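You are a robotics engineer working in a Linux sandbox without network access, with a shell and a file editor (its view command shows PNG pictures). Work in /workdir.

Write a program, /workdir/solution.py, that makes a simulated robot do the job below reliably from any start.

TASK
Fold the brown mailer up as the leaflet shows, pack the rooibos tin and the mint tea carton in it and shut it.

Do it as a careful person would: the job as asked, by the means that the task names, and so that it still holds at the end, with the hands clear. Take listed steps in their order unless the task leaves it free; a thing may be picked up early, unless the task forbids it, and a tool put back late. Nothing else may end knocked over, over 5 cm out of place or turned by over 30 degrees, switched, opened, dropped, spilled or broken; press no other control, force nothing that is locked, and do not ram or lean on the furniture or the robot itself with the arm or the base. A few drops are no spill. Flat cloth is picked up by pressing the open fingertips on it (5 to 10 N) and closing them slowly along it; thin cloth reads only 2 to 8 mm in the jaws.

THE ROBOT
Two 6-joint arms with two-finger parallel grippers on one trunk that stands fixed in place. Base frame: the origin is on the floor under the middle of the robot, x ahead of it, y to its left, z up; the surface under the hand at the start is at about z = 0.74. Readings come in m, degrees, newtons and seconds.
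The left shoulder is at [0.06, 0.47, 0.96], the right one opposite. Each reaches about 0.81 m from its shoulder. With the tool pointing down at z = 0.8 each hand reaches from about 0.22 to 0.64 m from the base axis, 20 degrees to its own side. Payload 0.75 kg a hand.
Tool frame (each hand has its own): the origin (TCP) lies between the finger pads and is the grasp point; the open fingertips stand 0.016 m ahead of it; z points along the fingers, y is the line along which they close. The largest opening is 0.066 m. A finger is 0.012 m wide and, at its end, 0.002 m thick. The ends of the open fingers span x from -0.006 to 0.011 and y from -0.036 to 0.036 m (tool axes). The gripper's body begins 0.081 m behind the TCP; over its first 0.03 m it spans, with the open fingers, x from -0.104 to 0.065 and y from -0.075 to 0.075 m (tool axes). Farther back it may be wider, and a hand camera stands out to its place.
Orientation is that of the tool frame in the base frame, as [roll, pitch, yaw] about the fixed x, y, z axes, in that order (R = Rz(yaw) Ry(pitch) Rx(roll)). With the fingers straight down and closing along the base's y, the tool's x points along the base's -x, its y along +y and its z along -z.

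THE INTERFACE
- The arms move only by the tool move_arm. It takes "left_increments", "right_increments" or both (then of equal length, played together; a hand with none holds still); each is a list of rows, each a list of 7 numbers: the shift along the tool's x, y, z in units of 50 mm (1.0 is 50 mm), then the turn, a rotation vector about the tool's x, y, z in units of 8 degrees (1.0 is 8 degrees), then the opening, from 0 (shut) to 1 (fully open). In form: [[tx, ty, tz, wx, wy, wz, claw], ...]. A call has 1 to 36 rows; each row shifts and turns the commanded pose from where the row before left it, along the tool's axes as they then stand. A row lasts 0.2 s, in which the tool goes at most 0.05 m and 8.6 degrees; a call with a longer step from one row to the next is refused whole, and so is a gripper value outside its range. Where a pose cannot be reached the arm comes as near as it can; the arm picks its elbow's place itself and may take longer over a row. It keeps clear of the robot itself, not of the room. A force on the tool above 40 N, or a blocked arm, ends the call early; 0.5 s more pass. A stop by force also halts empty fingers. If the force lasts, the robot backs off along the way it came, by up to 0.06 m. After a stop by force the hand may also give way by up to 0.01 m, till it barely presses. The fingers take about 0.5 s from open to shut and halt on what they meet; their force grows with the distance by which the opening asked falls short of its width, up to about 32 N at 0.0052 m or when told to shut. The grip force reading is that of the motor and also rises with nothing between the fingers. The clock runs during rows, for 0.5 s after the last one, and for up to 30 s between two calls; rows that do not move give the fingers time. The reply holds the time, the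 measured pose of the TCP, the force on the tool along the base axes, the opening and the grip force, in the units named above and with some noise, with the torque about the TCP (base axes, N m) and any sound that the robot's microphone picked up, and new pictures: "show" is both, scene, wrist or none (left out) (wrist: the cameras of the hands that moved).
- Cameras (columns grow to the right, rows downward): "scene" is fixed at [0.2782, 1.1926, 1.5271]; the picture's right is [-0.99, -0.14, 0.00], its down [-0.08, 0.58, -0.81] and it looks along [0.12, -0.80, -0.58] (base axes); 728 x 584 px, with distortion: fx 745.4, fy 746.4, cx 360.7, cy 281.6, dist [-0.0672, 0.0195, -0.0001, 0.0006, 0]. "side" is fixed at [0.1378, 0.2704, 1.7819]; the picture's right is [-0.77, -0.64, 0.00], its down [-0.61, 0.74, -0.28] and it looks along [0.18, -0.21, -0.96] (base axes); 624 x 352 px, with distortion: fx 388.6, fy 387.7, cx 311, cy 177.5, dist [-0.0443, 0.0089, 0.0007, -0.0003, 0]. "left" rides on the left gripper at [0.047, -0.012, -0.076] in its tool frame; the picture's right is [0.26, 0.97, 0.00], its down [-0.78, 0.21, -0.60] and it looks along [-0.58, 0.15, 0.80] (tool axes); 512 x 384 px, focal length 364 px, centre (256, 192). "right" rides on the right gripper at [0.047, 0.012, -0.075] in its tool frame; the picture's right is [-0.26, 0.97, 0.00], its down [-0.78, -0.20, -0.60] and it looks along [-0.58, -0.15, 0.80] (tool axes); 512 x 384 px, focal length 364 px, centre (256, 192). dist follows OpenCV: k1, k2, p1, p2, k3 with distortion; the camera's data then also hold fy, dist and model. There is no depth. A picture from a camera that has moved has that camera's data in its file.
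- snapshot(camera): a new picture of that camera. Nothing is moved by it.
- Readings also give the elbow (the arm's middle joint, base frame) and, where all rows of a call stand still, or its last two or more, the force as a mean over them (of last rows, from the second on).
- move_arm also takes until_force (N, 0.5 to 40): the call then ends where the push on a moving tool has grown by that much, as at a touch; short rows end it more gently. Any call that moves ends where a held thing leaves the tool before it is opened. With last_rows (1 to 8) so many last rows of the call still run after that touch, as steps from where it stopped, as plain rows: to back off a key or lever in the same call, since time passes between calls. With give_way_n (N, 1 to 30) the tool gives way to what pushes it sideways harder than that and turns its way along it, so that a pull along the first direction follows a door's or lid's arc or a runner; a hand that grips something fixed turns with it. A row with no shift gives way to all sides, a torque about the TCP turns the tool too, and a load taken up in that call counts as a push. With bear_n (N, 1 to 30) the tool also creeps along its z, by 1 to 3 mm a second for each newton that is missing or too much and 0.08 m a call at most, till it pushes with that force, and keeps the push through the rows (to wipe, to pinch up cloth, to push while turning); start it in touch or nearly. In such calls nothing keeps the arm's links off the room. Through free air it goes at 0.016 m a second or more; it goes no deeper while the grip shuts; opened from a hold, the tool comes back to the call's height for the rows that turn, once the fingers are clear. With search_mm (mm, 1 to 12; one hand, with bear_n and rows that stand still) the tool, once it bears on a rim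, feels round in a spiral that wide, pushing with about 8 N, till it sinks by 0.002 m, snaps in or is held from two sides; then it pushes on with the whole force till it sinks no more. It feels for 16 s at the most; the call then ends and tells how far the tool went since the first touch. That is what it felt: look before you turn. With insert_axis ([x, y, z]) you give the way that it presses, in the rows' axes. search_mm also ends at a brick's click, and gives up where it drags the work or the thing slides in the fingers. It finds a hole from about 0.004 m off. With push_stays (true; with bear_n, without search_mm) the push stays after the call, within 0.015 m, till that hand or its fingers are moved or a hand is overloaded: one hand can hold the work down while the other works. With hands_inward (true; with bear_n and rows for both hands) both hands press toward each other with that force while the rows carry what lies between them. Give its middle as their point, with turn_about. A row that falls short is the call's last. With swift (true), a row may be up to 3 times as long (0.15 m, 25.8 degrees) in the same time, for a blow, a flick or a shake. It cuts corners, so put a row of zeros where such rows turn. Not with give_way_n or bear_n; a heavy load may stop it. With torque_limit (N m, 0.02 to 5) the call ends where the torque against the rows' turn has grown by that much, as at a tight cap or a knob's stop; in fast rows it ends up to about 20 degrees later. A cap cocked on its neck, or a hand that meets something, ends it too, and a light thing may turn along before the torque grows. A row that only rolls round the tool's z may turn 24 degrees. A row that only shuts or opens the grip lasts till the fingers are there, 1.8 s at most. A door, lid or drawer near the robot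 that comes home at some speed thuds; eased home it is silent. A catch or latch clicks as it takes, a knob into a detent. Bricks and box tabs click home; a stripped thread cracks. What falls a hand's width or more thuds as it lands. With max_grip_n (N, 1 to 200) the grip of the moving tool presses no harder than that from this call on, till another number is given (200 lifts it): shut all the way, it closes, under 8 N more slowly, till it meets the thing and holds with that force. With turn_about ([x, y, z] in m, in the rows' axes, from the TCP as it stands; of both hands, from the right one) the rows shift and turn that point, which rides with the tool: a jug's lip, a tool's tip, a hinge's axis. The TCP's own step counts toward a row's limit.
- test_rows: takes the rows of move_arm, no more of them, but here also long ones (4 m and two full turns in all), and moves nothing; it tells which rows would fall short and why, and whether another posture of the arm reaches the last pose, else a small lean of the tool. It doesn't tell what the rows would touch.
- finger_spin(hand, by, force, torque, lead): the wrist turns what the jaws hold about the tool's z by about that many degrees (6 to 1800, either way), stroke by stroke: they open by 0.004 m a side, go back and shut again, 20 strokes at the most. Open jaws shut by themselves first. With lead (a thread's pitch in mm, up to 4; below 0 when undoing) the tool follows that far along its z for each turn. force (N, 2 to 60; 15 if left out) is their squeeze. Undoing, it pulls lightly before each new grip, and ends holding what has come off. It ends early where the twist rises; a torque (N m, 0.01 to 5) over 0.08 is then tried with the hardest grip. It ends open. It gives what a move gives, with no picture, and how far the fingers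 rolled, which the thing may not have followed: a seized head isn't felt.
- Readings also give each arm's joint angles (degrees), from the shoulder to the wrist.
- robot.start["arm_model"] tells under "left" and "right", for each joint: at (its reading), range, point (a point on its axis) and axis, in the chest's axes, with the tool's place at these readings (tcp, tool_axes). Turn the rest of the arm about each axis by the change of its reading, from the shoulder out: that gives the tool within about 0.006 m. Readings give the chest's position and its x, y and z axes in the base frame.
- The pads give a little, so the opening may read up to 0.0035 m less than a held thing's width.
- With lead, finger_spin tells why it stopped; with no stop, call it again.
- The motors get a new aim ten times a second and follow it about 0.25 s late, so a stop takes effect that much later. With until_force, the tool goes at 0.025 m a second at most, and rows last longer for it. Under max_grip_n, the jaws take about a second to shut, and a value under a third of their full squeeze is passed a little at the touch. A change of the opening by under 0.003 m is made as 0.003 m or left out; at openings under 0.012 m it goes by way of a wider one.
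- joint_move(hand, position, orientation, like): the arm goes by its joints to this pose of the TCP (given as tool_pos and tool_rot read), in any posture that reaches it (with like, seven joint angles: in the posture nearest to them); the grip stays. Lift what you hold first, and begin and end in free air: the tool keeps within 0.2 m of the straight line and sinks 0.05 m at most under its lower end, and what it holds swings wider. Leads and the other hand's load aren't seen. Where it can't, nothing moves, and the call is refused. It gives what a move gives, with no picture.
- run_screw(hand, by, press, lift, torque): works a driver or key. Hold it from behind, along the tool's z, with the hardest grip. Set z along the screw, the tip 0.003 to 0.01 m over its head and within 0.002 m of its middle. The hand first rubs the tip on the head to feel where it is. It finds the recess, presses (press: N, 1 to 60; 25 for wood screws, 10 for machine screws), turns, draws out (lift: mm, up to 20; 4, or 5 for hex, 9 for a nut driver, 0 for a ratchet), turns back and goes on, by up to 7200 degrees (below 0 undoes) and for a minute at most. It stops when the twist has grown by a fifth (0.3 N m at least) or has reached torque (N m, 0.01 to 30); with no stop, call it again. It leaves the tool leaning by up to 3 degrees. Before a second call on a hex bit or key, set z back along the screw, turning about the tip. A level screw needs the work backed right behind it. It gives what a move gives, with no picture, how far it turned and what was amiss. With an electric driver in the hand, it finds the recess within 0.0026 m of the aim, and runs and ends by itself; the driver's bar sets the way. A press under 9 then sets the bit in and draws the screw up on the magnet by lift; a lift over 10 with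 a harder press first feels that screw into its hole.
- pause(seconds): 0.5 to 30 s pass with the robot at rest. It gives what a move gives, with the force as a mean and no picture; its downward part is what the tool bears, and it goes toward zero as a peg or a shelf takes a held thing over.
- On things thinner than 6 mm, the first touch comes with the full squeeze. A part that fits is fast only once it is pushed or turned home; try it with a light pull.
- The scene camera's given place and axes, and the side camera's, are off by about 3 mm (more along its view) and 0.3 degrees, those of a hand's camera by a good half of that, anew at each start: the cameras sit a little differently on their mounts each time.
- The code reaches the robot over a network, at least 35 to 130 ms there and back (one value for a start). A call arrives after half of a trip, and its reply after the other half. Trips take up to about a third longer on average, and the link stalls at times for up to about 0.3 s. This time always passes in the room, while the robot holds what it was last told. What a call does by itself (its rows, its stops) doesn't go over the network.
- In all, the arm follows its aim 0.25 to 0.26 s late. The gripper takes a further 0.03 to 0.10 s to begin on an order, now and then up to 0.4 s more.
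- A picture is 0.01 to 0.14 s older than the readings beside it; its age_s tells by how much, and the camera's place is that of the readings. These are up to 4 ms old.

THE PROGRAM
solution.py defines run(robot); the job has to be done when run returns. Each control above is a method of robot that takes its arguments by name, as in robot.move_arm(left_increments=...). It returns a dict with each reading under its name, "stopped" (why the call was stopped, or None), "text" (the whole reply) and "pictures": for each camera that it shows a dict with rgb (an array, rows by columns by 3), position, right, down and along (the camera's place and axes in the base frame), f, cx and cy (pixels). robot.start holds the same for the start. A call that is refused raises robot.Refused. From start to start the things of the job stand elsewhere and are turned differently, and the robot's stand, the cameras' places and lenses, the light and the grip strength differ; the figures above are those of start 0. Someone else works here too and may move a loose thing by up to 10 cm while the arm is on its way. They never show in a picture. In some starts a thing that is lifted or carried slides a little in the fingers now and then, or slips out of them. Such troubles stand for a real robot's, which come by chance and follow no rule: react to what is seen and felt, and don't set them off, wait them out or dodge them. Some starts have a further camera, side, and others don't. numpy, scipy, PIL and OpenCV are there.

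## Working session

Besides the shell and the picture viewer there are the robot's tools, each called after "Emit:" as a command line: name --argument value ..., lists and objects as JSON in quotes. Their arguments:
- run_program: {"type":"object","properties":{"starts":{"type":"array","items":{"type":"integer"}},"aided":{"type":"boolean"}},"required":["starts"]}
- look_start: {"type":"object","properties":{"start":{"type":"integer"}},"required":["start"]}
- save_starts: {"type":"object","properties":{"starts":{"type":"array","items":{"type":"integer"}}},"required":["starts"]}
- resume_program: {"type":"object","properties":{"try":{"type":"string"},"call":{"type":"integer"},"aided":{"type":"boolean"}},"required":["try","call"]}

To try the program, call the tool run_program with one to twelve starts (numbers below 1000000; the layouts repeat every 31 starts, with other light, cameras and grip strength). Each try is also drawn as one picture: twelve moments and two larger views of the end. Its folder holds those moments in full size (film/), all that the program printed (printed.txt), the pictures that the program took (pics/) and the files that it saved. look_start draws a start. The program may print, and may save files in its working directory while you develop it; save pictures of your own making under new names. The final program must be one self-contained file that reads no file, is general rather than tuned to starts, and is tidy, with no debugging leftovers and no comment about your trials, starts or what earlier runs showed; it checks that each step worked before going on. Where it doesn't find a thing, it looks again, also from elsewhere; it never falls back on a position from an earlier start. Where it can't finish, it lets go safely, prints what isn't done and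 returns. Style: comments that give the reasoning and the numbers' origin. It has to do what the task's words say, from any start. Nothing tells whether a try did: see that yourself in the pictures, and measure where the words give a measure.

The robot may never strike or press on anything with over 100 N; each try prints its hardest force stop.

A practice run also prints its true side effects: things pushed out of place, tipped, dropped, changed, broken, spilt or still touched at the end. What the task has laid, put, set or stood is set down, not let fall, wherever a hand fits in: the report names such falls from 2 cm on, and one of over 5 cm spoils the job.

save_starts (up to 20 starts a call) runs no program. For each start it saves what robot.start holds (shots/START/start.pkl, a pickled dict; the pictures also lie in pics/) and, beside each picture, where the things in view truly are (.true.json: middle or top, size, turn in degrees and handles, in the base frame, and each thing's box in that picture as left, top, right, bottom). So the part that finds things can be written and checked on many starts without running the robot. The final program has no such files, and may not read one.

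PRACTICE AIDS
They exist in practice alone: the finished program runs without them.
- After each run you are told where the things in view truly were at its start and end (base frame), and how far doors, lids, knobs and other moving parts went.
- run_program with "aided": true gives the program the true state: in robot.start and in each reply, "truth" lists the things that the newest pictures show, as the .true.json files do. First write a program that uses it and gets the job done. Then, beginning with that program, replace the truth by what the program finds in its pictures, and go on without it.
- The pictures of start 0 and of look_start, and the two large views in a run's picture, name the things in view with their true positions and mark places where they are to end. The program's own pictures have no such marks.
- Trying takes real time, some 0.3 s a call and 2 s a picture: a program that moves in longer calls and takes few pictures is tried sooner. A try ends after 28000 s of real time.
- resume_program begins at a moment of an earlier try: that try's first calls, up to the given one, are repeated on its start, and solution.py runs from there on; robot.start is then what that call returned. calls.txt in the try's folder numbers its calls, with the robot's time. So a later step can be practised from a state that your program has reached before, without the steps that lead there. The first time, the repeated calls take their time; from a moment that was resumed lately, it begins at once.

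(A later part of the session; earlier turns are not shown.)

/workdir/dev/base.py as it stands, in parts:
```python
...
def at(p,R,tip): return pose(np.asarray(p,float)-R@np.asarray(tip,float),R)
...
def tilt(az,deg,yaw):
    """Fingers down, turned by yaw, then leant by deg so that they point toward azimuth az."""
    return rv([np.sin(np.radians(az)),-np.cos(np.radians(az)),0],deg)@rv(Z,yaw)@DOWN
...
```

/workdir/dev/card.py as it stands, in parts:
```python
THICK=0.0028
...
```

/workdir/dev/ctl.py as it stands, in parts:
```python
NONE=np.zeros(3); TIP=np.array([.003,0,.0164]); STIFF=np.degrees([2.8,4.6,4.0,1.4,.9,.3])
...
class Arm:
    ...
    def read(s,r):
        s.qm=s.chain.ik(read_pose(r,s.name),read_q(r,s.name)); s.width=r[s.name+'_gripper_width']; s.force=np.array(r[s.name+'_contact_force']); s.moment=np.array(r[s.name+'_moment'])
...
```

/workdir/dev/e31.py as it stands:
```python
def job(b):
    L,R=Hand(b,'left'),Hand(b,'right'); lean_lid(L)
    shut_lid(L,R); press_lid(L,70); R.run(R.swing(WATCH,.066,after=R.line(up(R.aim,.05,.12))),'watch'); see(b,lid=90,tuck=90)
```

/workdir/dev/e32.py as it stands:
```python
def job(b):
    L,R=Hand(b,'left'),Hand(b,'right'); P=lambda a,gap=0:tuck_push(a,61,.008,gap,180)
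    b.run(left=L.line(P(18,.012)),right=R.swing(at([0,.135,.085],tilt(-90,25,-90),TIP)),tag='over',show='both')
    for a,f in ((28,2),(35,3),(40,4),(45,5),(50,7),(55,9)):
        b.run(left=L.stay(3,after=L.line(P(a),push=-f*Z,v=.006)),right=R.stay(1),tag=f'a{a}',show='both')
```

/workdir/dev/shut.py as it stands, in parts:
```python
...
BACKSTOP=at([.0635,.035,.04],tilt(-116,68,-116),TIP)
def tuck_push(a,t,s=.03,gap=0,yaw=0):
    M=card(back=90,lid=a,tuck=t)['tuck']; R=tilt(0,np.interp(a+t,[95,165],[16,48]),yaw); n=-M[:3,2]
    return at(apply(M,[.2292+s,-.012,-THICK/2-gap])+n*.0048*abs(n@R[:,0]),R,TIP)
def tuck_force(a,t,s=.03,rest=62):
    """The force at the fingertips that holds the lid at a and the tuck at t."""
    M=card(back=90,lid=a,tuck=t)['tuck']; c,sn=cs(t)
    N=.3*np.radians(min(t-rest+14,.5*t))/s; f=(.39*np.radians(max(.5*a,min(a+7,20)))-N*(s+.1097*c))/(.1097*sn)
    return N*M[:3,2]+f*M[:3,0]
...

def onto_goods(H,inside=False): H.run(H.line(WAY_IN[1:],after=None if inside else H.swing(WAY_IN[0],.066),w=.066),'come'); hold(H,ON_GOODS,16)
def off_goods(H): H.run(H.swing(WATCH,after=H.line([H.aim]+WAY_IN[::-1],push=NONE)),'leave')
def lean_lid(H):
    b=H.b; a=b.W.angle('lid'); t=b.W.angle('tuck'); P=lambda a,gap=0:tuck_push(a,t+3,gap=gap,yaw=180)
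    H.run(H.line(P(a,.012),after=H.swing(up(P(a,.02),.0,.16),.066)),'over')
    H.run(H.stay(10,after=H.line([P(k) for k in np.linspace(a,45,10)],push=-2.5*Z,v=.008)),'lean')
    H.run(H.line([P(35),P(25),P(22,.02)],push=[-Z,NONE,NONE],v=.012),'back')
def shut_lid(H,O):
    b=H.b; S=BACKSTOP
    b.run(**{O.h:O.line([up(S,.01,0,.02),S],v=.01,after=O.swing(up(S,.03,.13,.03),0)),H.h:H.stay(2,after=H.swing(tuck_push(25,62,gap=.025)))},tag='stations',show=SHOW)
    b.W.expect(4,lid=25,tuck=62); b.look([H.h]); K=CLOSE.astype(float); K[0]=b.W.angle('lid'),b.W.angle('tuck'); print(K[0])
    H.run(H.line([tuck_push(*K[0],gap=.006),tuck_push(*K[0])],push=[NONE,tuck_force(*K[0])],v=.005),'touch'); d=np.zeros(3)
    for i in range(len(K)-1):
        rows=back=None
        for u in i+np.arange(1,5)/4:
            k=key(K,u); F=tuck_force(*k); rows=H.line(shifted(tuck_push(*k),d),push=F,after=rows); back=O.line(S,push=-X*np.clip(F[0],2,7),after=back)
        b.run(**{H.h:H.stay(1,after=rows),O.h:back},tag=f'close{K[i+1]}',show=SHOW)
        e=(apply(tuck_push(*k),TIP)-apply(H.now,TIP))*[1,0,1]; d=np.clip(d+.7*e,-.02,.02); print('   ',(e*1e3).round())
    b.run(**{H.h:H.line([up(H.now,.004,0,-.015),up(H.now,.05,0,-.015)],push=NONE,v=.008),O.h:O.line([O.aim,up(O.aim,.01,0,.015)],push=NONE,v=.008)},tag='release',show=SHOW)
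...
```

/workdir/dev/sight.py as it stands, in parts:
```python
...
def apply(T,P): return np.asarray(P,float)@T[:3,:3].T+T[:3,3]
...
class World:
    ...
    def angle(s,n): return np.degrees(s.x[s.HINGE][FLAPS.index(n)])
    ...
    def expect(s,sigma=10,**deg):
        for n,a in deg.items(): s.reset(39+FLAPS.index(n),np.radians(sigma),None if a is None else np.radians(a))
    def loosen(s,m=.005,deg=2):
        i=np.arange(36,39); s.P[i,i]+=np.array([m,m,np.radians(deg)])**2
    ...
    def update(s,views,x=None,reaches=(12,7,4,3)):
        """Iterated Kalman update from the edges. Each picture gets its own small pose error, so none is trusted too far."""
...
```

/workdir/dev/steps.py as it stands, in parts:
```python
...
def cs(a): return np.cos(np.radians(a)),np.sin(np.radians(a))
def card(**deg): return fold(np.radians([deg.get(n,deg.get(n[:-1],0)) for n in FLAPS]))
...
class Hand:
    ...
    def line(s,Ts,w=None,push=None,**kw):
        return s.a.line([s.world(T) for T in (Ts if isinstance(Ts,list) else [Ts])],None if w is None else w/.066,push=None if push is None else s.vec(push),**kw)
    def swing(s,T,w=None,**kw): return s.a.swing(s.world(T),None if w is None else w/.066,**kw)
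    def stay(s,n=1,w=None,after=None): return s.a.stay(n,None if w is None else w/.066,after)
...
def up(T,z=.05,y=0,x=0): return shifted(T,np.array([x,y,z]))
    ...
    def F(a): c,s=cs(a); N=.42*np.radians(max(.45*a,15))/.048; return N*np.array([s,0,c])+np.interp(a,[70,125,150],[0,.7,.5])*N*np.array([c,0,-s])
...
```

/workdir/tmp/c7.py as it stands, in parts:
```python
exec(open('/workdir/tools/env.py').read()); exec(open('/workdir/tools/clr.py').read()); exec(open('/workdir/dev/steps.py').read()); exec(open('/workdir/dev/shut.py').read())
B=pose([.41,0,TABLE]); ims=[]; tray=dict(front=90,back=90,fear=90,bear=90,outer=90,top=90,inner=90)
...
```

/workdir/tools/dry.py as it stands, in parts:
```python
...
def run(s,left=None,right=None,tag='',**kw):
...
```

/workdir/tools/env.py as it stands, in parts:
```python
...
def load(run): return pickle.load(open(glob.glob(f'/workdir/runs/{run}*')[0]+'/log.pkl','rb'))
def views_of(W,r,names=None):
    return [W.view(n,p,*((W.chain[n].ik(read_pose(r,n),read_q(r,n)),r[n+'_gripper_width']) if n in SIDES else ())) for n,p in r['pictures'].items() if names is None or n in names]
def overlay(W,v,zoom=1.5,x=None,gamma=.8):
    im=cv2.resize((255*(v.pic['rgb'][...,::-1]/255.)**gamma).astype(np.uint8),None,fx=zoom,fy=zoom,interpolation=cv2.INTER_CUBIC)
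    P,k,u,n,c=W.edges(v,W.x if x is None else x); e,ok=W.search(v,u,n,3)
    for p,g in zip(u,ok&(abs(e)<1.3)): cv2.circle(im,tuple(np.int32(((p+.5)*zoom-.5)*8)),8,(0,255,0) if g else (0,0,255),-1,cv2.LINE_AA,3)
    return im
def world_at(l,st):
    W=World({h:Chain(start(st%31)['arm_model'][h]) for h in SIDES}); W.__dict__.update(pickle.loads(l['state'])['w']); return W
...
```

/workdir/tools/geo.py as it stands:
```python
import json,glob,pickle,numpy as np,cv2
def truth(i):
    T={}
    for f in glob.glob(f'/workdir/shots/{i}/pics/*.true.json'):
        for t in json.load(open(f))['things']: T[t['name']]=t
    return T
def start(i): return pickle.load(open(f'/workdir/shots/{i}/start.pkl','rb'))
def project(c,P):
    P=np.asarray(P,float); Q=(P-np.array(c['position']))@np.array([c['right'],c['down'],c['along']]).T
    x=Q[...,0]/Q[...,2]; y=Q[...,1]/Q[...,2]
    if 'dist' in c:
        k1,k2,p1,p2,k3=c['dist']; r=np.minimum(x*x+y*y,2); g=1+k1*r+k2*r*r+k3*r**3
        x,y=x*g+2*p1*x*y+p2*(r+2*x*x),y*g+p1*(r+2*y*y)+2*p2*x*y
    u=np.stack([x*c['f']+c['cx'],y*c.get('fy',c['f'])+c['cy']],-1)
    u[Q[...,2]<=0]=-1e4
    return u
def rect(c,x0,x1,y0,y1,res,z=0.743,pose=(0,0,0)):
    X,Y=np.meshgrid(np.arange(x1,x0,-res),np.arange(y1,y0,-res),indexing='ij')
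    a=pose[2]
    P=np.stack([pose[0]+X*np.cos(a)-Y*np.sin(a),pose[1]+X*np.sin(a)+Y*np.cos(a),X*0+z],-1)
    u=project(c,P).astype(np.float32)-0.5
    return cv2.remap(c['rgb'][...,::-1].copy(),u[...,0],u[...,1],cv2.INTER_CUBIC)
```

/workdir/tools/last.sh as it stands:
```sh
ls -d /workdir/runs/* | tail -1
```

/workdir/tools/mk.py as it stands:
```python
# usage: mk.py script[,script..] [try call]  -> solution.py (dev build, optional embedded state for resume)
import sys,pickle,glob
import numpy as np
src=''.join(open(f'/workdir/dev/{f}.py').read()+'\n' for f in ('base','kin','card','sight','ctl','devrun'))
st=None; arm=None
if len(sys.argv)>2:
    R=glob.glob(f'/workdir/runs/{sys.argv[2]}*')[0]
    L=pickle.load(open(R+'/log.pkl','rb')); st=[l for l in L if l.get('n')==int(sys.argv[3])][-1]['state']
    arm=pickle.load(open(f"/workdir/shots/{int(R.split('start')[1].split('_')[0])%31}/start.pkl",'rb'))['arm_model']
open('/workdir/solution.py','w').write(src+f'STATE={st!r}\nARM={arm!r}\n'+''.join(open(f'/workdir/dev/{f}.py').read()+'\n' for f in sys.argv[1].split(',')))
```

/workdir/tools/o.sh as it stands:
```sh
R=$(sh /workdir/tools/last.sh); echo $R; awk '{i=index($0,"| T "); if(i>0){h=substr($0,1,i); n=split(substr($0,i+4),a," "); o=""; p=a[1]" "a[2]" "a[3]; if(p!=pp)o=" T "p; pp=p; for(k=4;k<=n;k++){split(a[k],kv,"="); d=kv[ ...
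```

Emit:
resume_program --try "067_start18" --call 215 --aided true

```text
start 18: the program ran to its end; ended at 678 s after 1 calls; force stops 0; side effects: none; picture: runs/068_start18/film.png
truly, at the start (base frame, m): brown mailer middle [0.304, -0.007, 0.741], turned -88.0 degrees; rooibos tin middle [0.378, 0.31, 0.749], turned -57.0 degrees; brown mailer inside top [0.308, -0.006, 0.743], turned -88.0 degrees; mint tea carton middle [0.396, -0.294, 0.749], turned 32.0 degrees; brown mailer right back ear middle [0.396, -0.123, 0.741], turned to 0.0 degrees (shut 90.0, open 0.0); brown mailer right wall top middle [0.311, -0.171, 0.741], turned to 0.0 degrees (shut 90.0, open 0.0); brown mailer right inner wall middle [0.312, -0.206, 0.741], turned to 0.0 degrees (shut 90.0, open 0.0); brown mailer right outer wall middle [0.31, -0.137, 0.741], turned to -0.0 degrees (shut 90.0, open 0.0); brown mailer right lid wing middle [0.483, -0.11, 0.741], turned to 0.0 degrees (shut 90.0, open 0.0); brown mailer right front ear middle [0.223, -0.13, 0.741], turned to -0.0 degrees (shut 90.0, open 0.0); brown mailer left inner wall middle [0.296, 0.192, 0.741], turned to 0.0 degrees (shut 90.0, open 0.0); brown mailer back wall middle [0.392, -0.003, 0.741], turned to -0.0 degrees (shut 90.0, open 0.0); brown mailer left wall top middle [0.298, 0.158, 0.741], turned to 0.0 degrees (shut 90.0, open 0.0); brown mailer left back ear middle [0.386, 0.117, 0.741], turned to 0.0 degrees (shut 90.0, open 0.0); brown mailer left outer wall middle [0.299, 0.123, 0.741], turned to -0.0 degrees (shut 90.0, open 0.0); brown mailer lid middle [0.479, 0.0, 0.741], turned to -0.0 degrees (shut 90.0, open 0.0)
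truly, at the end (base frame, m): brown mailer middle [0.388, 0.002, 0.741], turned -90.0 degrees; rooibos tin middle [0.392, 0.031, 0.752], turned 0.0 degrees; brown mailer inside top [0.392, 0.002, 0.743], turned -90.0 degrees; mint tea carton middle [0.39, -0.038, 0.752], turned -179.0 degrees; brown mailer tuck flap middle [0.38, 0.001, 0.913], turned to 60.1 degrees (shut 90.0, open 0.0); brown mailer right lid wing middle [0.404, -0.082, 0.849], turned to 98.2 degrees (shut 90.0, open 0.0); brown mailer right wall top middle [0.388, -0.094, 0.804], turned to 90.9 degrees (shut 90.0, open 0.0); brown mailer right outer wall middle [0.388, -0.097, 0.773], turned to 89.6 degrees (shut 90.0, open 0.0); brown mailer lid middle [0.425, 0.002, 0.856], turned to 18.3 degrees (shut 90.0, open 0.0); brown mailer left lid wing middle [0.403, 0.085, 0.849], turned to 98.0 degrees (shut 90.0, open 0.0); brown mailer back wall middle [0.444, 0.002, 0.773], turned to 90.8 degrees (shut 90.0, open 0.0); brown mailer front wall middle [0.331, 0.001, 0.773], turned to 89.6 degrees (shut 90.0, open 0.0); brown mailer left wall top middle [0.388, 0.097, 0.805], turned to 87.4 degrees (shut 90.0, open 0.0); brown mailer left inner wall middle [0.388, 0.093, 0.774], turned to 91.9 degrees (shut 90.0, open 0.0); brown mailer left front ear middle [0.356, 0.096, 0.772], turned to 89.8 degrees (shut 90.0, open 0.0); leaflet middle [0.698, 0.113, 0.873], turned -80.0 degrees
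truly, parts that move: brown mailer right back ear turns from 90 (shut) to 0 (open) degrees: 0 at the start, 0 to 0 on the way, 0 at the end; brown mailer right wall top turns from 90 (shut) to 0 (open) degrees: 0 at the start, 0 to 90.9 on the way, 90.9 at the end; brown mailer right inner wall turns from 90 (shut) to 0 (open) degrees: 0 at the start, 0 to 88.4 on the way, 88.4 at the end; brown mailer right outer wall turns from 90 (shut) to 0 (open) degrees: -0 at the start, -0 to 89.6 on the way, 89.6 at the end; brown mailer right lid wing turns from 90 (shut) to 0 (open) degrees: 0 at the start, 0 to 98.4 on the way, 98.2 at the end; brown mailer right front ear turns from 90 (shut) to 0 (open) degrees: -0 at the start, -0 to 89.6 on the way, 89.6 at the end; brown mailer left inner wall turns from 90 (shut) to 0 (open) degrees: 0 at the start, 0 to 91.9 on the way, 91.9 at the end; brown mailer back wall turns from 90 (shut) to 0 (open) degrees: -0 at the start, -0 to 91.2 on the way, 90.8 at the end
```

```bash
cd /workdir; sh tools/o.sh 80 190; python3 tools/pics.py 216:r,219:r,222:r,222:l 2 1.3
```

```text
/workdir/runs/068_start18
   CLOSE over: hands 0
#216 over l 13 -12 201 e 2 0 0 F -10 16 -4 w66 | #216 over r 2 -140 102 e 2 -1 1 F -7 -6 2 w66 | T 388 2 0 back=91 fearL=90 front=90 innerL=92 lid=18 outerR=90 topL=87 topR=91 tuck=60 wingL=
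   CLOSE a28: hands -3
EXC Failed('a28: hands would collide [0.3887 0.0012 0.0006]') ['job:764', 'run:412', 'check:441']Traceback (most recent call last):
  File "/workdir/tools/pics.py", line 6, in <module>
    n,c=it.split(':'); l=L[int(n)]; p=l['r']['pictures'][dict(l='left',r='right',s='scene',d='side')[c]]; im=p['rgb'][...,::-1]
                         ~^^^^^^^^
KeyError: 219
```

View /workdir/tmp/v.png

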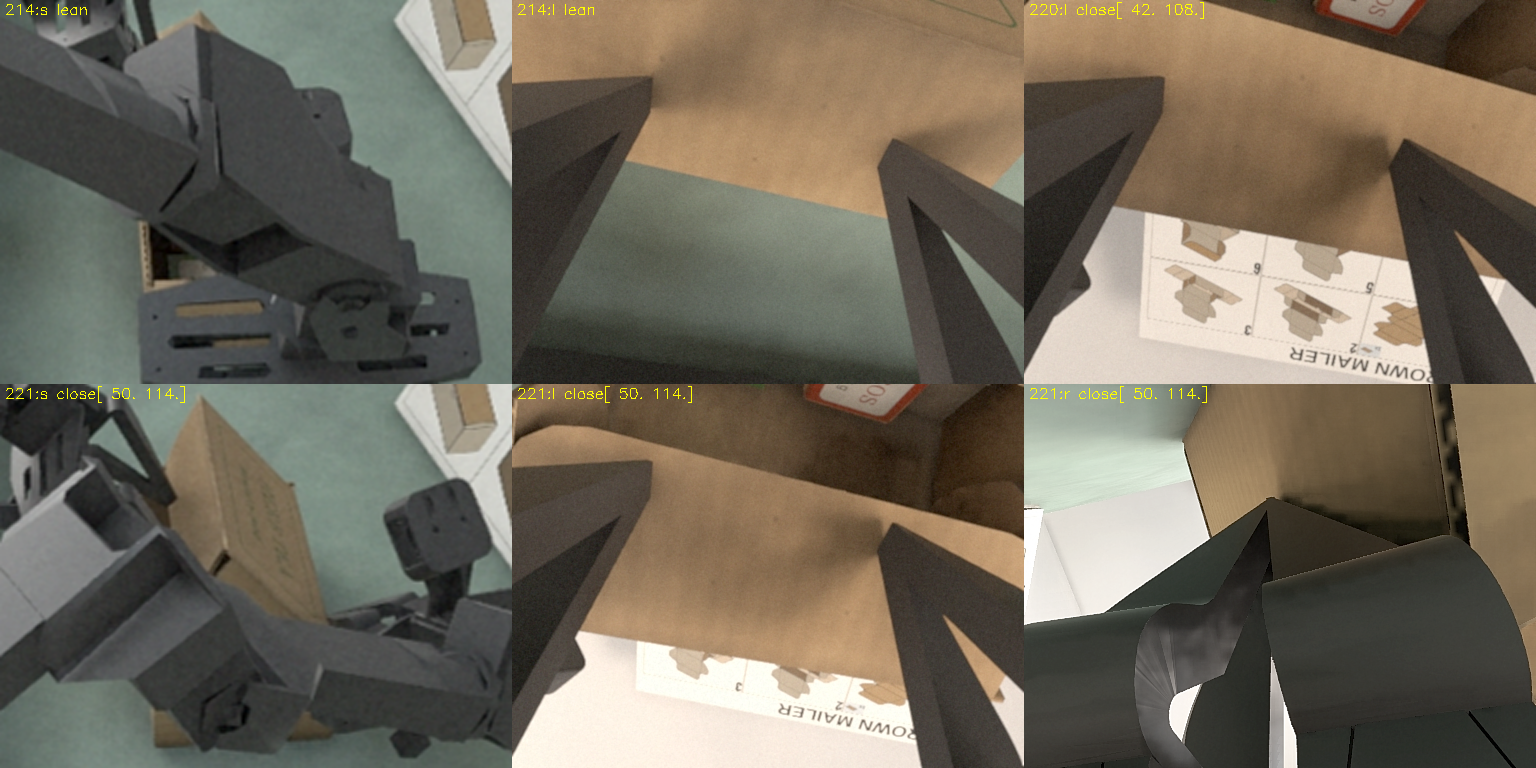

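```bash
cd /workdir; sed -i 's/at(\[0,.135,.085\]/at([0,.165,.085]/' dev/e32.py; python3 tools/mk.py steps,shut,e32 067 215 && python3 tools/dry.py 067 215 2>&1 | grep -E 'CLOSE|Failed|a55'
```

```text
a55 l 5 q 68 39 71 -26 64 -103 |q5| 64 jump 2 wingR 39
a55 r 1 q 33 21 109 35 40 -78 |q5| 40 jump 0 tuck* 45
```

Emit:
resume_program --try "067_start18" --call 215 --aided true

```text
start 18: the program ran to its end; ended at 689 s after 7 calls; force stops 0; side effects: mailer flap is still touched; picture: runs/069_start18/film.png
truly, at the start (base frame, m): brown mailer middle [0.304, -0.007, 0.741], turned -88.0 degrees; rooibos tin middle [0.378, 0.31, 0.749], turned -57.0 degrees; brown mailer inside top [0.308, -0.006, 0.743], turned -88.0 degrees; mint tea carton middle [0.396, -0.294, 0.749], turned 32.0 degrees; brown mailer right back ear middle [0.396, -0.123, 0.741], turned to 0.0 degrees (shut 90.0, open 0.0); brown mailer right wall top middle [0.311, -0.171, 0.741], turned to 0.0 degrees (shut 90.0, open 0.0); brown mailer right inner wall middle [0.312, -0.206, 0.741], turned to 0.0 degrees (shut 90.0, open 0.0); brown mailer right outer wall middle [0.31, -0.137, 0.741], turned to -0.0 degrees (shut 90.0, open 0.0); brown mailer right lid wing middle [0.483, -0.11, 0.741], turned to 0.0 degrees (shut 90.0, open 0.0); brown mailer right front ear middle [0.223, -0.13, 0.741], turned to -0.0 degrees (shut 90.0, open 0.0); brown mailer left inner wall middle [0.296, 0.192, 0.741], turned to 0.0 degrees (shut 90.0, open 0.0); brown mailer back wall middle [0.392, -0.003, 0.741], turned to -0.0 degrees (shut 90.0, open 0.0); brown mailer left wall top middle [0.298, 0.158, 0.741], turned to 0.0 degrees (shut 90.0, open 0.0); brown mailer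 left back ear middle [0.386, 0.117, 0.741], turned to 0.0 degrees (shut 90.0, open 0.0); brown mailer left outer wall middle [0.299, 0.123, 0.741], turned to -0.0 degrees (shut 90.0, open 0.0); brown mailer lid middle [0.479, 0.0, 0.741], turned to -0.0 degrees (shut 90.0, open 0.0)
truly, at the end (base frame, m): brown mailer middle [0.394, 0.004, 0.741], turned -89.0 degrees; rooibos tin middle [0.398, 0.034, 0.752], turned 1.0 degrees; brown mailer tuck flap middle [0.333, 0.003, 0.849], turned to 63.9 degrees (shut 90.0, open 0.0); brown mailer lid middle [0.403, 0.004, 0.834], turned to 56.1 degrees (shut 90.0, open 0.0); brown mailer right wall top middle [0.396, -0.091, 0.804], turned to 90.9 degrees (shut 90.0, open 0.0); brown mailer right lid wing middle [0.392, -0.08, 0.815], turned to 98.2 degrees (shut 90.0, open 0.0); brown mailer front wall middle [0.337, 0.003, 0.773], turned to 89.6 degrees (shut 90.0, open 0.0); brown mailer right outer wall middle [0.396, -0.095, 0.773], turned to 89.6 degrees (shut 90.0, open 0.0); brown mailer left lid wing middle [0.388, 0.087, 0.815], turned to 98.0 degrees (shut 90.0, open 0.0); brown mailer left front ear middle [0.36, 0.098, 0.772], turned to 89.8 degrees (shut 90.0, open 0.0); brown mailer back wall middle [0.449, 0.005, 0.773], turned to 91.2 degrees (shut 90.0, open 0.0); brown mailer left inner wall middle [0.392, 0.095, 0.774], turned to 91.9 degrees (shut 90.0, open 0.0); leaflet middle [0.698, 0.113, 0.873], turned -80.0 degrees; thick post middle [0.305, -0.548, 0.808], turned -90.0 degrees; thin post middle [0.249, -0.548, 0.8], turned -90.0 degrees; thick post middle [0.305, -0.6, 0.808], turned -90.0 degrees
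truly, parts that move: brown mailer right back ear turns from 90 (shut) to 0 (open) degrees: 0 at the start, 0 to 0 on the way, 0 at the end; brown mailer right wall top turns from 90 (shut) to 0 (open) degrees: 0 at the start, 0 to 90.9 on the way, 90.9 at the end; brown mailer right inner wall turns from 90 (shut) to 0 (open) degrees: 0 at the start, 0 to 88.4 on the way, 88.4 at the end; brown mailer right outer wall turns from 90 (shut) to 0 (open) degrees: -0 at the start, -0 to 89.6 on the way, 89.6 at the end; brown mailer right lid wing turns from 90 (shut) to 0 (open) degrees: 0 at the start, 0 to 98.4 on the way, 98.2 at the end; brown mailer right front ear turns from 90 (shut) to 0 (open) degrees: -0 at the start, -0 to 89.6 on the way, 89.6 at the end; brown mailer left inner wall turns from 90 (shut) to 0 (open) degrees: 0 at the start, 0 to 91.9 on the way, 91.9 at the end; brown mailer back wall turns from 90 (shut) to 0 (open) degrees: -0 at the start, -0 to 91.2 on the way, 91.2 at the end
```

```bash
cd /workdir; sh tools/o.sh 80 190; python3 tools/pics.py 219:r,222:r 2 1.3
```

```text
/workdir/runs/069_start18
#216 over l 13 -12 201 e 2 0 1 F -11 16 -4 w66 | #216 over r 2 -170 102 e 2 -1 1 F -7 -6 2 w66 | T 388 2 0 back=91 fearL=90 front=90 innerL=92 lid=18 outerR=90 topL=87 topR=91 tuck=60 wingL=
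#217 a28 l -11 -12 182 e -1 0 2 F -2 3 -4 w66 | #217 a28 r 2 -169 102 e 2 0 1 F 6 4 -5 w66 | lid=24 tuck=63
#218 a35 l -22 -12 172 e 0 0 2 F 7 -14 3 w66 | #218 a35 r 2 -169 102 e 2 0 1 F 5 3 -5 w66 | T 388 1 0 lid=31 tuck=68
#219 a40 l -30 -12 165 e 0 0 1 F 6 -13 2 w66 | #219 a40 r 2 -169 103 e 2 0 2 F 5 3 -4 w66 | lid=36 tuck=70
#220 a45 l -40 -12 156 e -2 0 0 F 6 -12 3 w66 | #220 a45 r 2 -169 103 e 2 0 2 F 6 4 -4 w66 | T 389 1 0 lid=42 tuck=68
#221 a50 l -49 -12 144 e -4 0 -3 F 5 -13 2 w66 | #221 a50 r 2 -169 103 e 2 0 2 F 4 3 -5 w66 | T 390 1 1 lid=50 tuck=66
#222 a55 l -53 -10 133 e -2 2 -5 F 4 -11 2 w66 | #222 a55 r 1 -169 103 e 1 0 2 F 5 2 -4 w66 | T 394 4 1 lid=56 tuck=64
```

View /workdir/tmp/v.png

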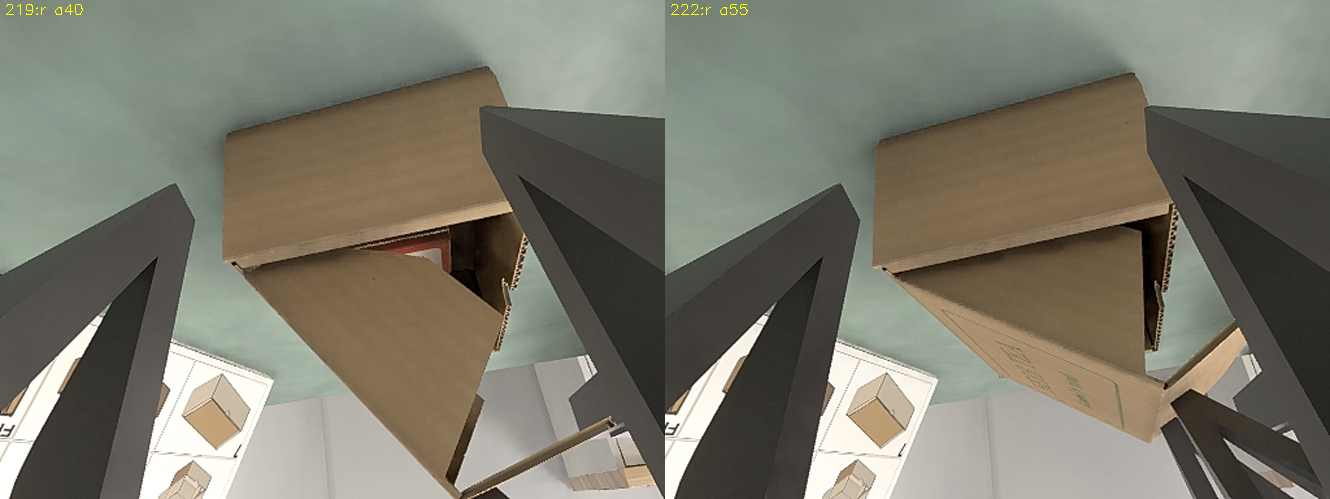

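```bash
cd /workdir
python3 - <<'E'
s=open('dev/shut.py').read()
a=s.index('def tuck_force'); c=s.index('def onto_goods')
s=s[:a]+'''def tuck_force(a,t,s=.022):
    """The force at the fingertips that holds the lid at a and the tuck at t."""
    M=card(back=90,lid=a,tuck=t)['tuck']; c,sn=cs(t)
    N=max(.17*(t-60)/55/s,1); f=(np.clip(.24*(a-41)/29,0,.26)-N*(s+.1097*c))/(.1097*sn)
    return N*M[:3,2]+f*M[:3,0]
CLOSE=np.array([(41,62),(42,80),(44,96),(47,108),(52,115),(60,115),(67,113),(72,110),(76,107)])
'''+s[c:]
s=s.replace("def tuck_push(a,t,s=.03,","def tuck_push(a,t,s=.022,")
a=s.index('def lean_lid'); c=s.index('def shut_lid')
s=s[:a]+'''def lean_lid(H):
    b=H.b; a=b.W.angle('lid'); t=b.W.angle('tuck')
    P=lambda a,gap=0:at(apply(card(back=90,lid=a,tuck=t+4)['tuck'],[.2292+.006,0,-THICK/2-.002])+Z*gap,tilt(0,16,180),TIP)
    H.run(H.line(P(a,.014),after=H.swing(up(P(a,.025),.0,.16),.066)),'over')
    H.run(H.line([P(k) for k in np.linspace(a,40,8)],push=-3.5*Z,v=.008),'lean')
    H.run(H.stay(20,after=H.line([P(k) for k in np.linspace(40,71,7)],push=-3*Z,v=.008)),'lean')
    H.run(H.line([P(60),P(50),P(41),P(38,.02)],push=[-2*Z,-Z,NONE,NONE],v=.012),'back')
'''+s[c:]
s=s.replace("tuck_push(25,62,gap=.025)","tuck_push(41,62,gap=.035)").replace("lid=25,tuck=62","lid=41,tuck=62").replace("np.clip(F[0],2,7)","np.clip(F[0],2,6)")
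s=s.replace("O.line([up(S,.01,0,.02),S],v=.01,","O.line([up(S,.01,0,.02),S],v=.01,")
open('dev/shut.py','w').write(s)
E
sed -i 's/press_lid(L,70)/press_lid(L,74)/' dev/e31.py
python3 tools/mk.py steps,shut,e31 066 212 && python3 tools/dry.py 066 212 2>&1 | grep -E 'CLOSE|Failed|Error|watch'
```

```text
watch r 17 q 22 14 117 36 45 -89 |q5| 45 jump 5 back 10
```

Emit:
resume_program --try "066_start18" --call 212 --aided true

```text
start 18: the program ran to its end; ended at 725 s after 20 calls; force stops 0; side effects: none; picture: runs/070_start18/film.png
truly, at the start (base frame, m): brown mailer middle [0.304, -0.007, 0.741], turned -88.0 degrees; rooibos tin middle [0.378, 0.31, 0.749], turned -57.0 degrees; brown mailer inside top [0.308, -0.006, 0.743], turned -88.0 degrees; mint tea carton middle [0.396, -0.294, 0.749], turned 32.0 degrees; brown mailer right back ear middle [0.396, -0.123, 0.741], turned to 0.0 degrees (shut 90.0, open 0.0); brown mailer right wall top middle [0.311, -0.171, 0.741], turned to 0.0 degrees (shut 90.0, open 0.0); brown mailer right inner wall middle [0.312, -0.206, 0.741], turned to 0.0 degrees (shut 90.0, open 0.0); brown mailer right outer wall middle [0.31, -0.137, 0.741], turned to -0.0 degrees (shut 90.0, open 0.0); brown mailer right lid wing middle [0.483, -0.11, 0.741], turned to 0.0 degrees (shut 90.0, open 0.0); brown mailer right front ear middle [0.223, -0.13, 0.741], turned to -0.0 degrees (shut 90.0, open 0.0); brown mailer left inner wall middle [0.296, 0.192, 0.741], turned to 0.0 degrees (shut 90.0, open 0.0); brown mailer back wall middle [0.392, -0.003, 0.741], turned to -0.0 degrees (shut 90.0, open 0.0); brown mailer left wall top middle [0.298, 0.158, 0.741], turned to 0.0 degrees (shut 90.0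, open 0.0); brown mailer left back ear middle [0.386, 0.117, 0.741], turned to 0.0 degrees (shut 90.0, open 0.0); brown mailer left outer wall middle [0.299, 0.123, 0.741], turned to -0.0 degrees (shut 90.0, open 0.0); brown mailer lid middle [0.479, 0.0, 0.741], turned to -0.0 degrees (shut 90.0, open 0.0)
truly, at the end (base frame, m): brown mailer middle [0.449, 0.036, 0.741], turned -125.0 degrees; rooibos tin middle [0.469, 0.061, 0.752], turned -35.0 degrees; mint tea carton middle [0.425, 0.002, 0.752], turned 147.0 degrees; brown mailer left front ear middle [0.476, 0.132, 0.772], turned to 89.7 degrees (shut 90.0, open 0.0); brown mailer left wall top middle [0.503, 0.115, 0.805], turned to 87.4 degrees (shut 90.0, open 0.0); brown mailer left lid wing middle [0.499, 0.103, 0.832], turned to 97.8 degrees (shut 90.0, open 0.0); brown mailer tuck flap middle [0.415, 0.059, 0.882], turned to 64.9 degrees (shut 90.0, open 0.0); brown mailer left outer wall middle [0.505, 0.117, 0.773], turned to 89.6 degrees (shut 90.0, open 0.0); brown mailer left inner wall middle [0.5, 0.111, 0.774], turned to 91.9 degrees (shut 90.0, open 0.0); brown mailer front wall middle [0.402, 0.068, 0.773], turned to 89.6 degrees (shut 90.0, open 0.0); brown mailer right wall top middle [0.395, -0.042, 0.804], turned to 90.9 degrees (shut 90.0, open 0.0); brown mailer right lid wing middle [0.404, -0.035, 0.833], turned to 98.0 degrees (shut 90.0, open 0.0); brown mailer right outer wall middle [0.393, -0.045, 0.773], turned to 89.6 degrees (shut 90.0, open 0.0); brown mailer right inner wall middle [0.397, -0.039, 0.773], turned to 88.5 degrees (shut 90.0, open 0.0); brown mailer lid middle [0.466, 0.024, 0.847], turned to 39.4 degrees (shut 90.0, open 0.0); brown mailer back wall middle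 [0.495, 0.004, 0.773], turned to 90.1 degrees (shut 90.0, open 0.0)
truly, parts that move: brown mailer right back ear turns from 90 (shut) to 0 (open) degrees: 0 at the start, 0 to 89.5 on the way, 89.5 at the end; brown mailer right wall top turns from 90 (shut) to 0 (open) degrees: 0 at the start, 0 to 90.9 on the way, 90.9 at the end; brown mailer right inner wall turns from 90 (shut) to 0 (open) degrees: 0 at the start, 0 to 88.5 on the way, 88.5 at the end; brown mailer right outer wall turns from 90 (shut) to 0 (open) degrees: -0 at the start, -0 to 89.6 on the way, 89.6 at the end; brown mailer right lid wing turns from 90 (shut) to 0 (open) degrees: 0 at the start, 0 to 98.4 on the way, 98 at the end; brown mailer right front ear turns from 90 (shut) to 0 (open) degrees: -0 at the start, -0 to 89.6 on the way, 89.6 at the end; brown mailer left inner wall turns from 90 (shut) to 0 (open) degrees: 0 at the start, 0 to 91.9 on the way, 91.9 at the end; brown mailer back wall turns from 90 (shut) to 0 (open) degrees: -0 at the start, -0 to 91.2 on the way, 90.1 at the end
```

```bash
cd /workdir; sh tools/o.sh 80 190 | grep -v '^    \['
```

```text
/workdir/runs/070_start18
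#213 over l 44 0 210 e 1 0 1 F -10 15 -4 w66 | T 389 3 0 back=90 bearL=90 front=90 innerL=92 outerL=90 outerR=90 topL=87 topR=91 tuck=59 wingL=98 wingR=98
#214 lean l -27 0 166 e 1 0 1 F 8 -14 3 w66 | T 388 3 0 lid=37 tuck=62
#215 lean l -62 0 108 e -1 0 -5 F 0 -1 4 w66 | T 392 3 1 lid=73 tuck=60
#216 back l -24 -1 188 e 1 -1 0 F -1 -1 -5 w66 | T 393 3 1 lid=42
#217 stations l -48 -13 194 e 0 -1 -1 F 6 -12 -1 w66 | #217 stations r 71 -47 49 e 1 0 0 F 15 7 -9 w0 | bearR=90
    look [(28, 34)] [388.3   2.3   1. ]
[42.9172 61.2582]
#218 touch l -41 -12 154 e 2 0 -3 F -3 6 2 w66 | T 395 3 1 lid=44
#219 close[42. 80.] l -40 -12 151 e 2 0 0 F 6 -14 0 w66 | #219 close[42. 80.] r 71 -46 54 e 1 2 5 F -9 -6 7 w0 | T 396 3 2 tuck=69
#220 close[44. 96.] l -44 -12 141 e 1 0 -2 F -5 -1 7 w66 | #220 close[44. 96.] r 70 -46 54 e 0 2 5 F 6 0 3 w0 | T 396 4 2 lid=47 tuck=84
#221 close[ 47. 108.] l -45 -12 134 e 1 0 -2 F -7 0 7 w66 | #221 close[ 47. 108.] r 70 -46 54 e 0 2 5 F 7 1 4 w0 | T 396 3 1 lid=50 tuck=97
#222 close[ 52. 115.] l -48 -12 123 e 2 0 -3 F -5 -3 6 w66 | #222 close[ 52. 115.] r 70 -46 54 e 0 2 5 F 8 0 4 w0 | tuck=106
#223 close[ 60. 115.] l -49 -8 108 e 8 4 -6 F -2 -3 4 w66 | #223 close[ 60. 115.] r 69 -46 53 e -1 2 4 F 8 0 4 w0 | T 395 4 1 innerR=88 lid=42 tuck=116
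#224 close[ 67. 113.] l -56 -7 98 e 10 5 -5 F -1 -2 4 w66 | #224 close[ 67. 113.] r 64 -44 52 e -6 3 3 F -9 -6 5 w0 | T 390 4 1 lid=40 tuck=110
#225 close[ 72. 110.] l -61 -7 89 e 10 5 -5 F -2 1 4 w66 | #225 close[ 72. 110.] r 64 -44 52 e -6 3 3 F -7 -6 5 w0 | T back=91 bearR=90 front=90 lid=46 tuck=107
#226 close[ 76. 107.] l -63 -7 83 e 11 5 -4 F -1 -2 4 w66 | #226 close[ 76. 107.] r 64 -44 52 e -6 3 3 F -6 -4 5 w0 | lid=50
#227 release l -77 -8 132 e 0 -2 -1 F 0 1 -6 w66 | #227 release r 87 -47 62 e 3 0 3 F -15 -6 5 w0 | T 395 4 2 lid=41 tuck=64
#228 over l -33 -3 139 e -2 -3 1 F -12 13 0 w66 | T 413 7 0 TILT1 fearL=90 fearR=90 lid=30 tuck=85
#229 press l -40 0 74 e -5 0 -8 F -1 -3 5 w66 | T 415 9 0 lid=56 tuck=102
#230 home l -44 0 66 e -8 0 -13 F -9 7 6 w66 | T 416 8 0 lid=61 tuck=98
#231 off l 0 249 120 e 0 -1 0 F 9 -3 -3 w66 | T 449 36 -34 lid=39 tuck=65
#232 watch r 1 -250 121 e 1 0 1 F 9 3 -4 w66 | T 449 36 -35
    look [(66, 482)] [388.3   2.3   1. ]
    est front=90 back=90 lid=90 tuck=90 fearL=90 bearL=90 wingL=99 outerL=90 topL=90 innerL=90 fearR=90 bearR=90 wingR=98 outerR=90 topR=89 innerR=89
```

```bash
cd /workdir; python3 tools/pics.py 221:l,222:l,223:l,221:s,222:s,223:s 3 0.9; python3 - <<'E'
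import pickle
L={l['n']:l for l in pickle.load(open('/workdir/runs/070_start18/log.pkl','rb'))}
for n in (220,221,222,223,224):
    r=L[n]['r']; print(n,r['clock'],r['left_gripper_width'],r['left_moment'],[(t['name'][13:],t['now']) for t in r['truth'] if 'now' in t and any(k in t['name'] for k in ('lid','tuck'))])
E
```

```text
220 693.6 0.0656 [0.12, 0.13, 0.2] [('tuck flap', 83.6), ('lid', 47.2), ('right lid wing', 98.2), ('left lid wing', 98.0)]
221 695.2 0.0655 [0.03, 0.04, 0.16] [('tuck flap', 96.8), ('lid', 49.6), ('right lid wing', 98.2), ('left lid wing', 98.0)]
222 696.9 0.0658 [-0.2, 0.09, -0.14] [('tuck flap', 106.3), ('lid', 48.8), ('right lid wing', 98.2), ('left lid wing', 97.9)]
223 698.5 0.0656 [0.1, 0.01, 0.09] [('tuck flap', 115.6), ('lid', 42.1), ('right lid wing', 98.2), ('left lid wing', 97.9)]
224 700.2 0.0656 [0.04, 0.07, 0.05] [('tuck flap', 109.9), ('lid', 40.5), ('right lid wing', 98.1), ('left lid wing', 97.9)]
```

View /workdir/tmp/v.png

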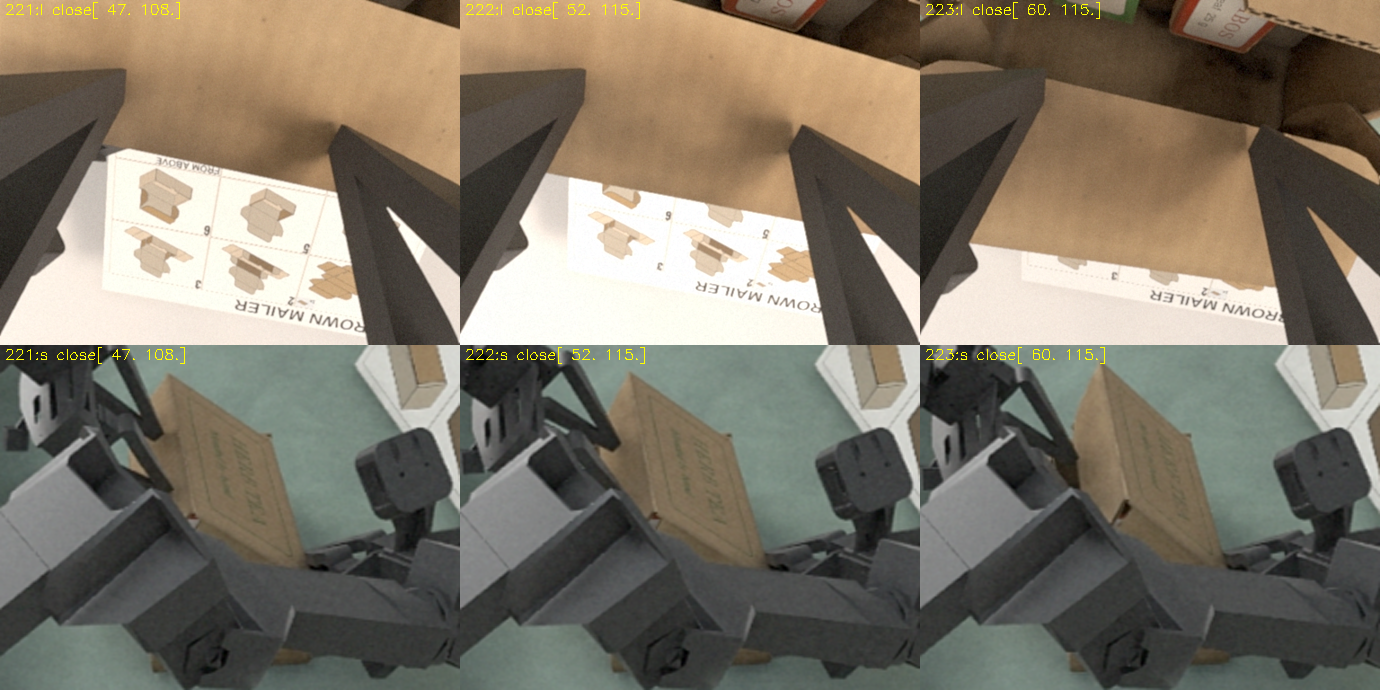

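```bash
cd /workdir
cat > tmp/t1.py <<'E'
exec(open('/workdir/tools/env.py').read())
ims=[]
for run,n,h in (('066',212,'left'),('069',219,'right')):
    l=[l for l in load(run) if l['n']==n][0]; W=world_at(l,18); v=views_of(W,l['r'],[h])[0]
    if run=='069': W.expect(8,lid=36,tuck=70)
    W.loosen(.003,1); x,P,g,t=W.update([v]); print(g,t,x[36:39],np.degrees(x[39:]).round(),W.seen); ims.append(overlay(W,v,1.45,x))
cv2.imwrite('/workdir/tmp/v.png',np.hstack(ims))
E
python3 tmp/t1.py | sed 's/np.int64//g'
```

```text
196 543 [0.3891 0.0029 0.0059] [90. 89. -1. 62. 90. 90. 99. 90. 90. 90. 90. 90. 98. 90. 89. 89.] {'base': ((0), (42)), 'front': ((0), (0)), 'back': ((1), (6)), 'lid': ((15), (25)), 'tuck': ((0), (0)), 'fearL': ((0), (42)), 'bearL': ((1), (31)), 'wingL': ((23), (55)), 'outerL': ((79), (86)), 'topL': ((27), (54)), 'innerL': ((0), (28)), 'fearR': ((0), (17)), 'bearR': ((1), (10)), 'wingR': ((6), (23)), 'outerR': ((15), (26)), 'topR': ((13), (39)), 'innerR': ((15), (59))}
174 302 [0.3867 0.0009 0.0012] [90. 89. 37. 70. 90. 90. 99. 90. 90. 90. 90. 90. 93. 90. 89. 89.] {'base': ((2), (31)), 'front': ((9), (17)), 'back': ((11), (13)), 'lid': ((0), (0)), 'tuck': ((0), (0)), 'fearL': ((1), (6)), 'bearL': ((0), (0)), 'wingL': ((11), (16)), 'outerL': ((1), (4)), 'topL': ((1), (3)), 'innerL': ((1), (8)), 'fearR': ((0), (0)), 'bearR': ((2), (3)), 'wingR': ((49), (57)), 'outerR': ((60), (71)), 'topR': ((26), (48)), 'innerR': ((0), (25))}
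```

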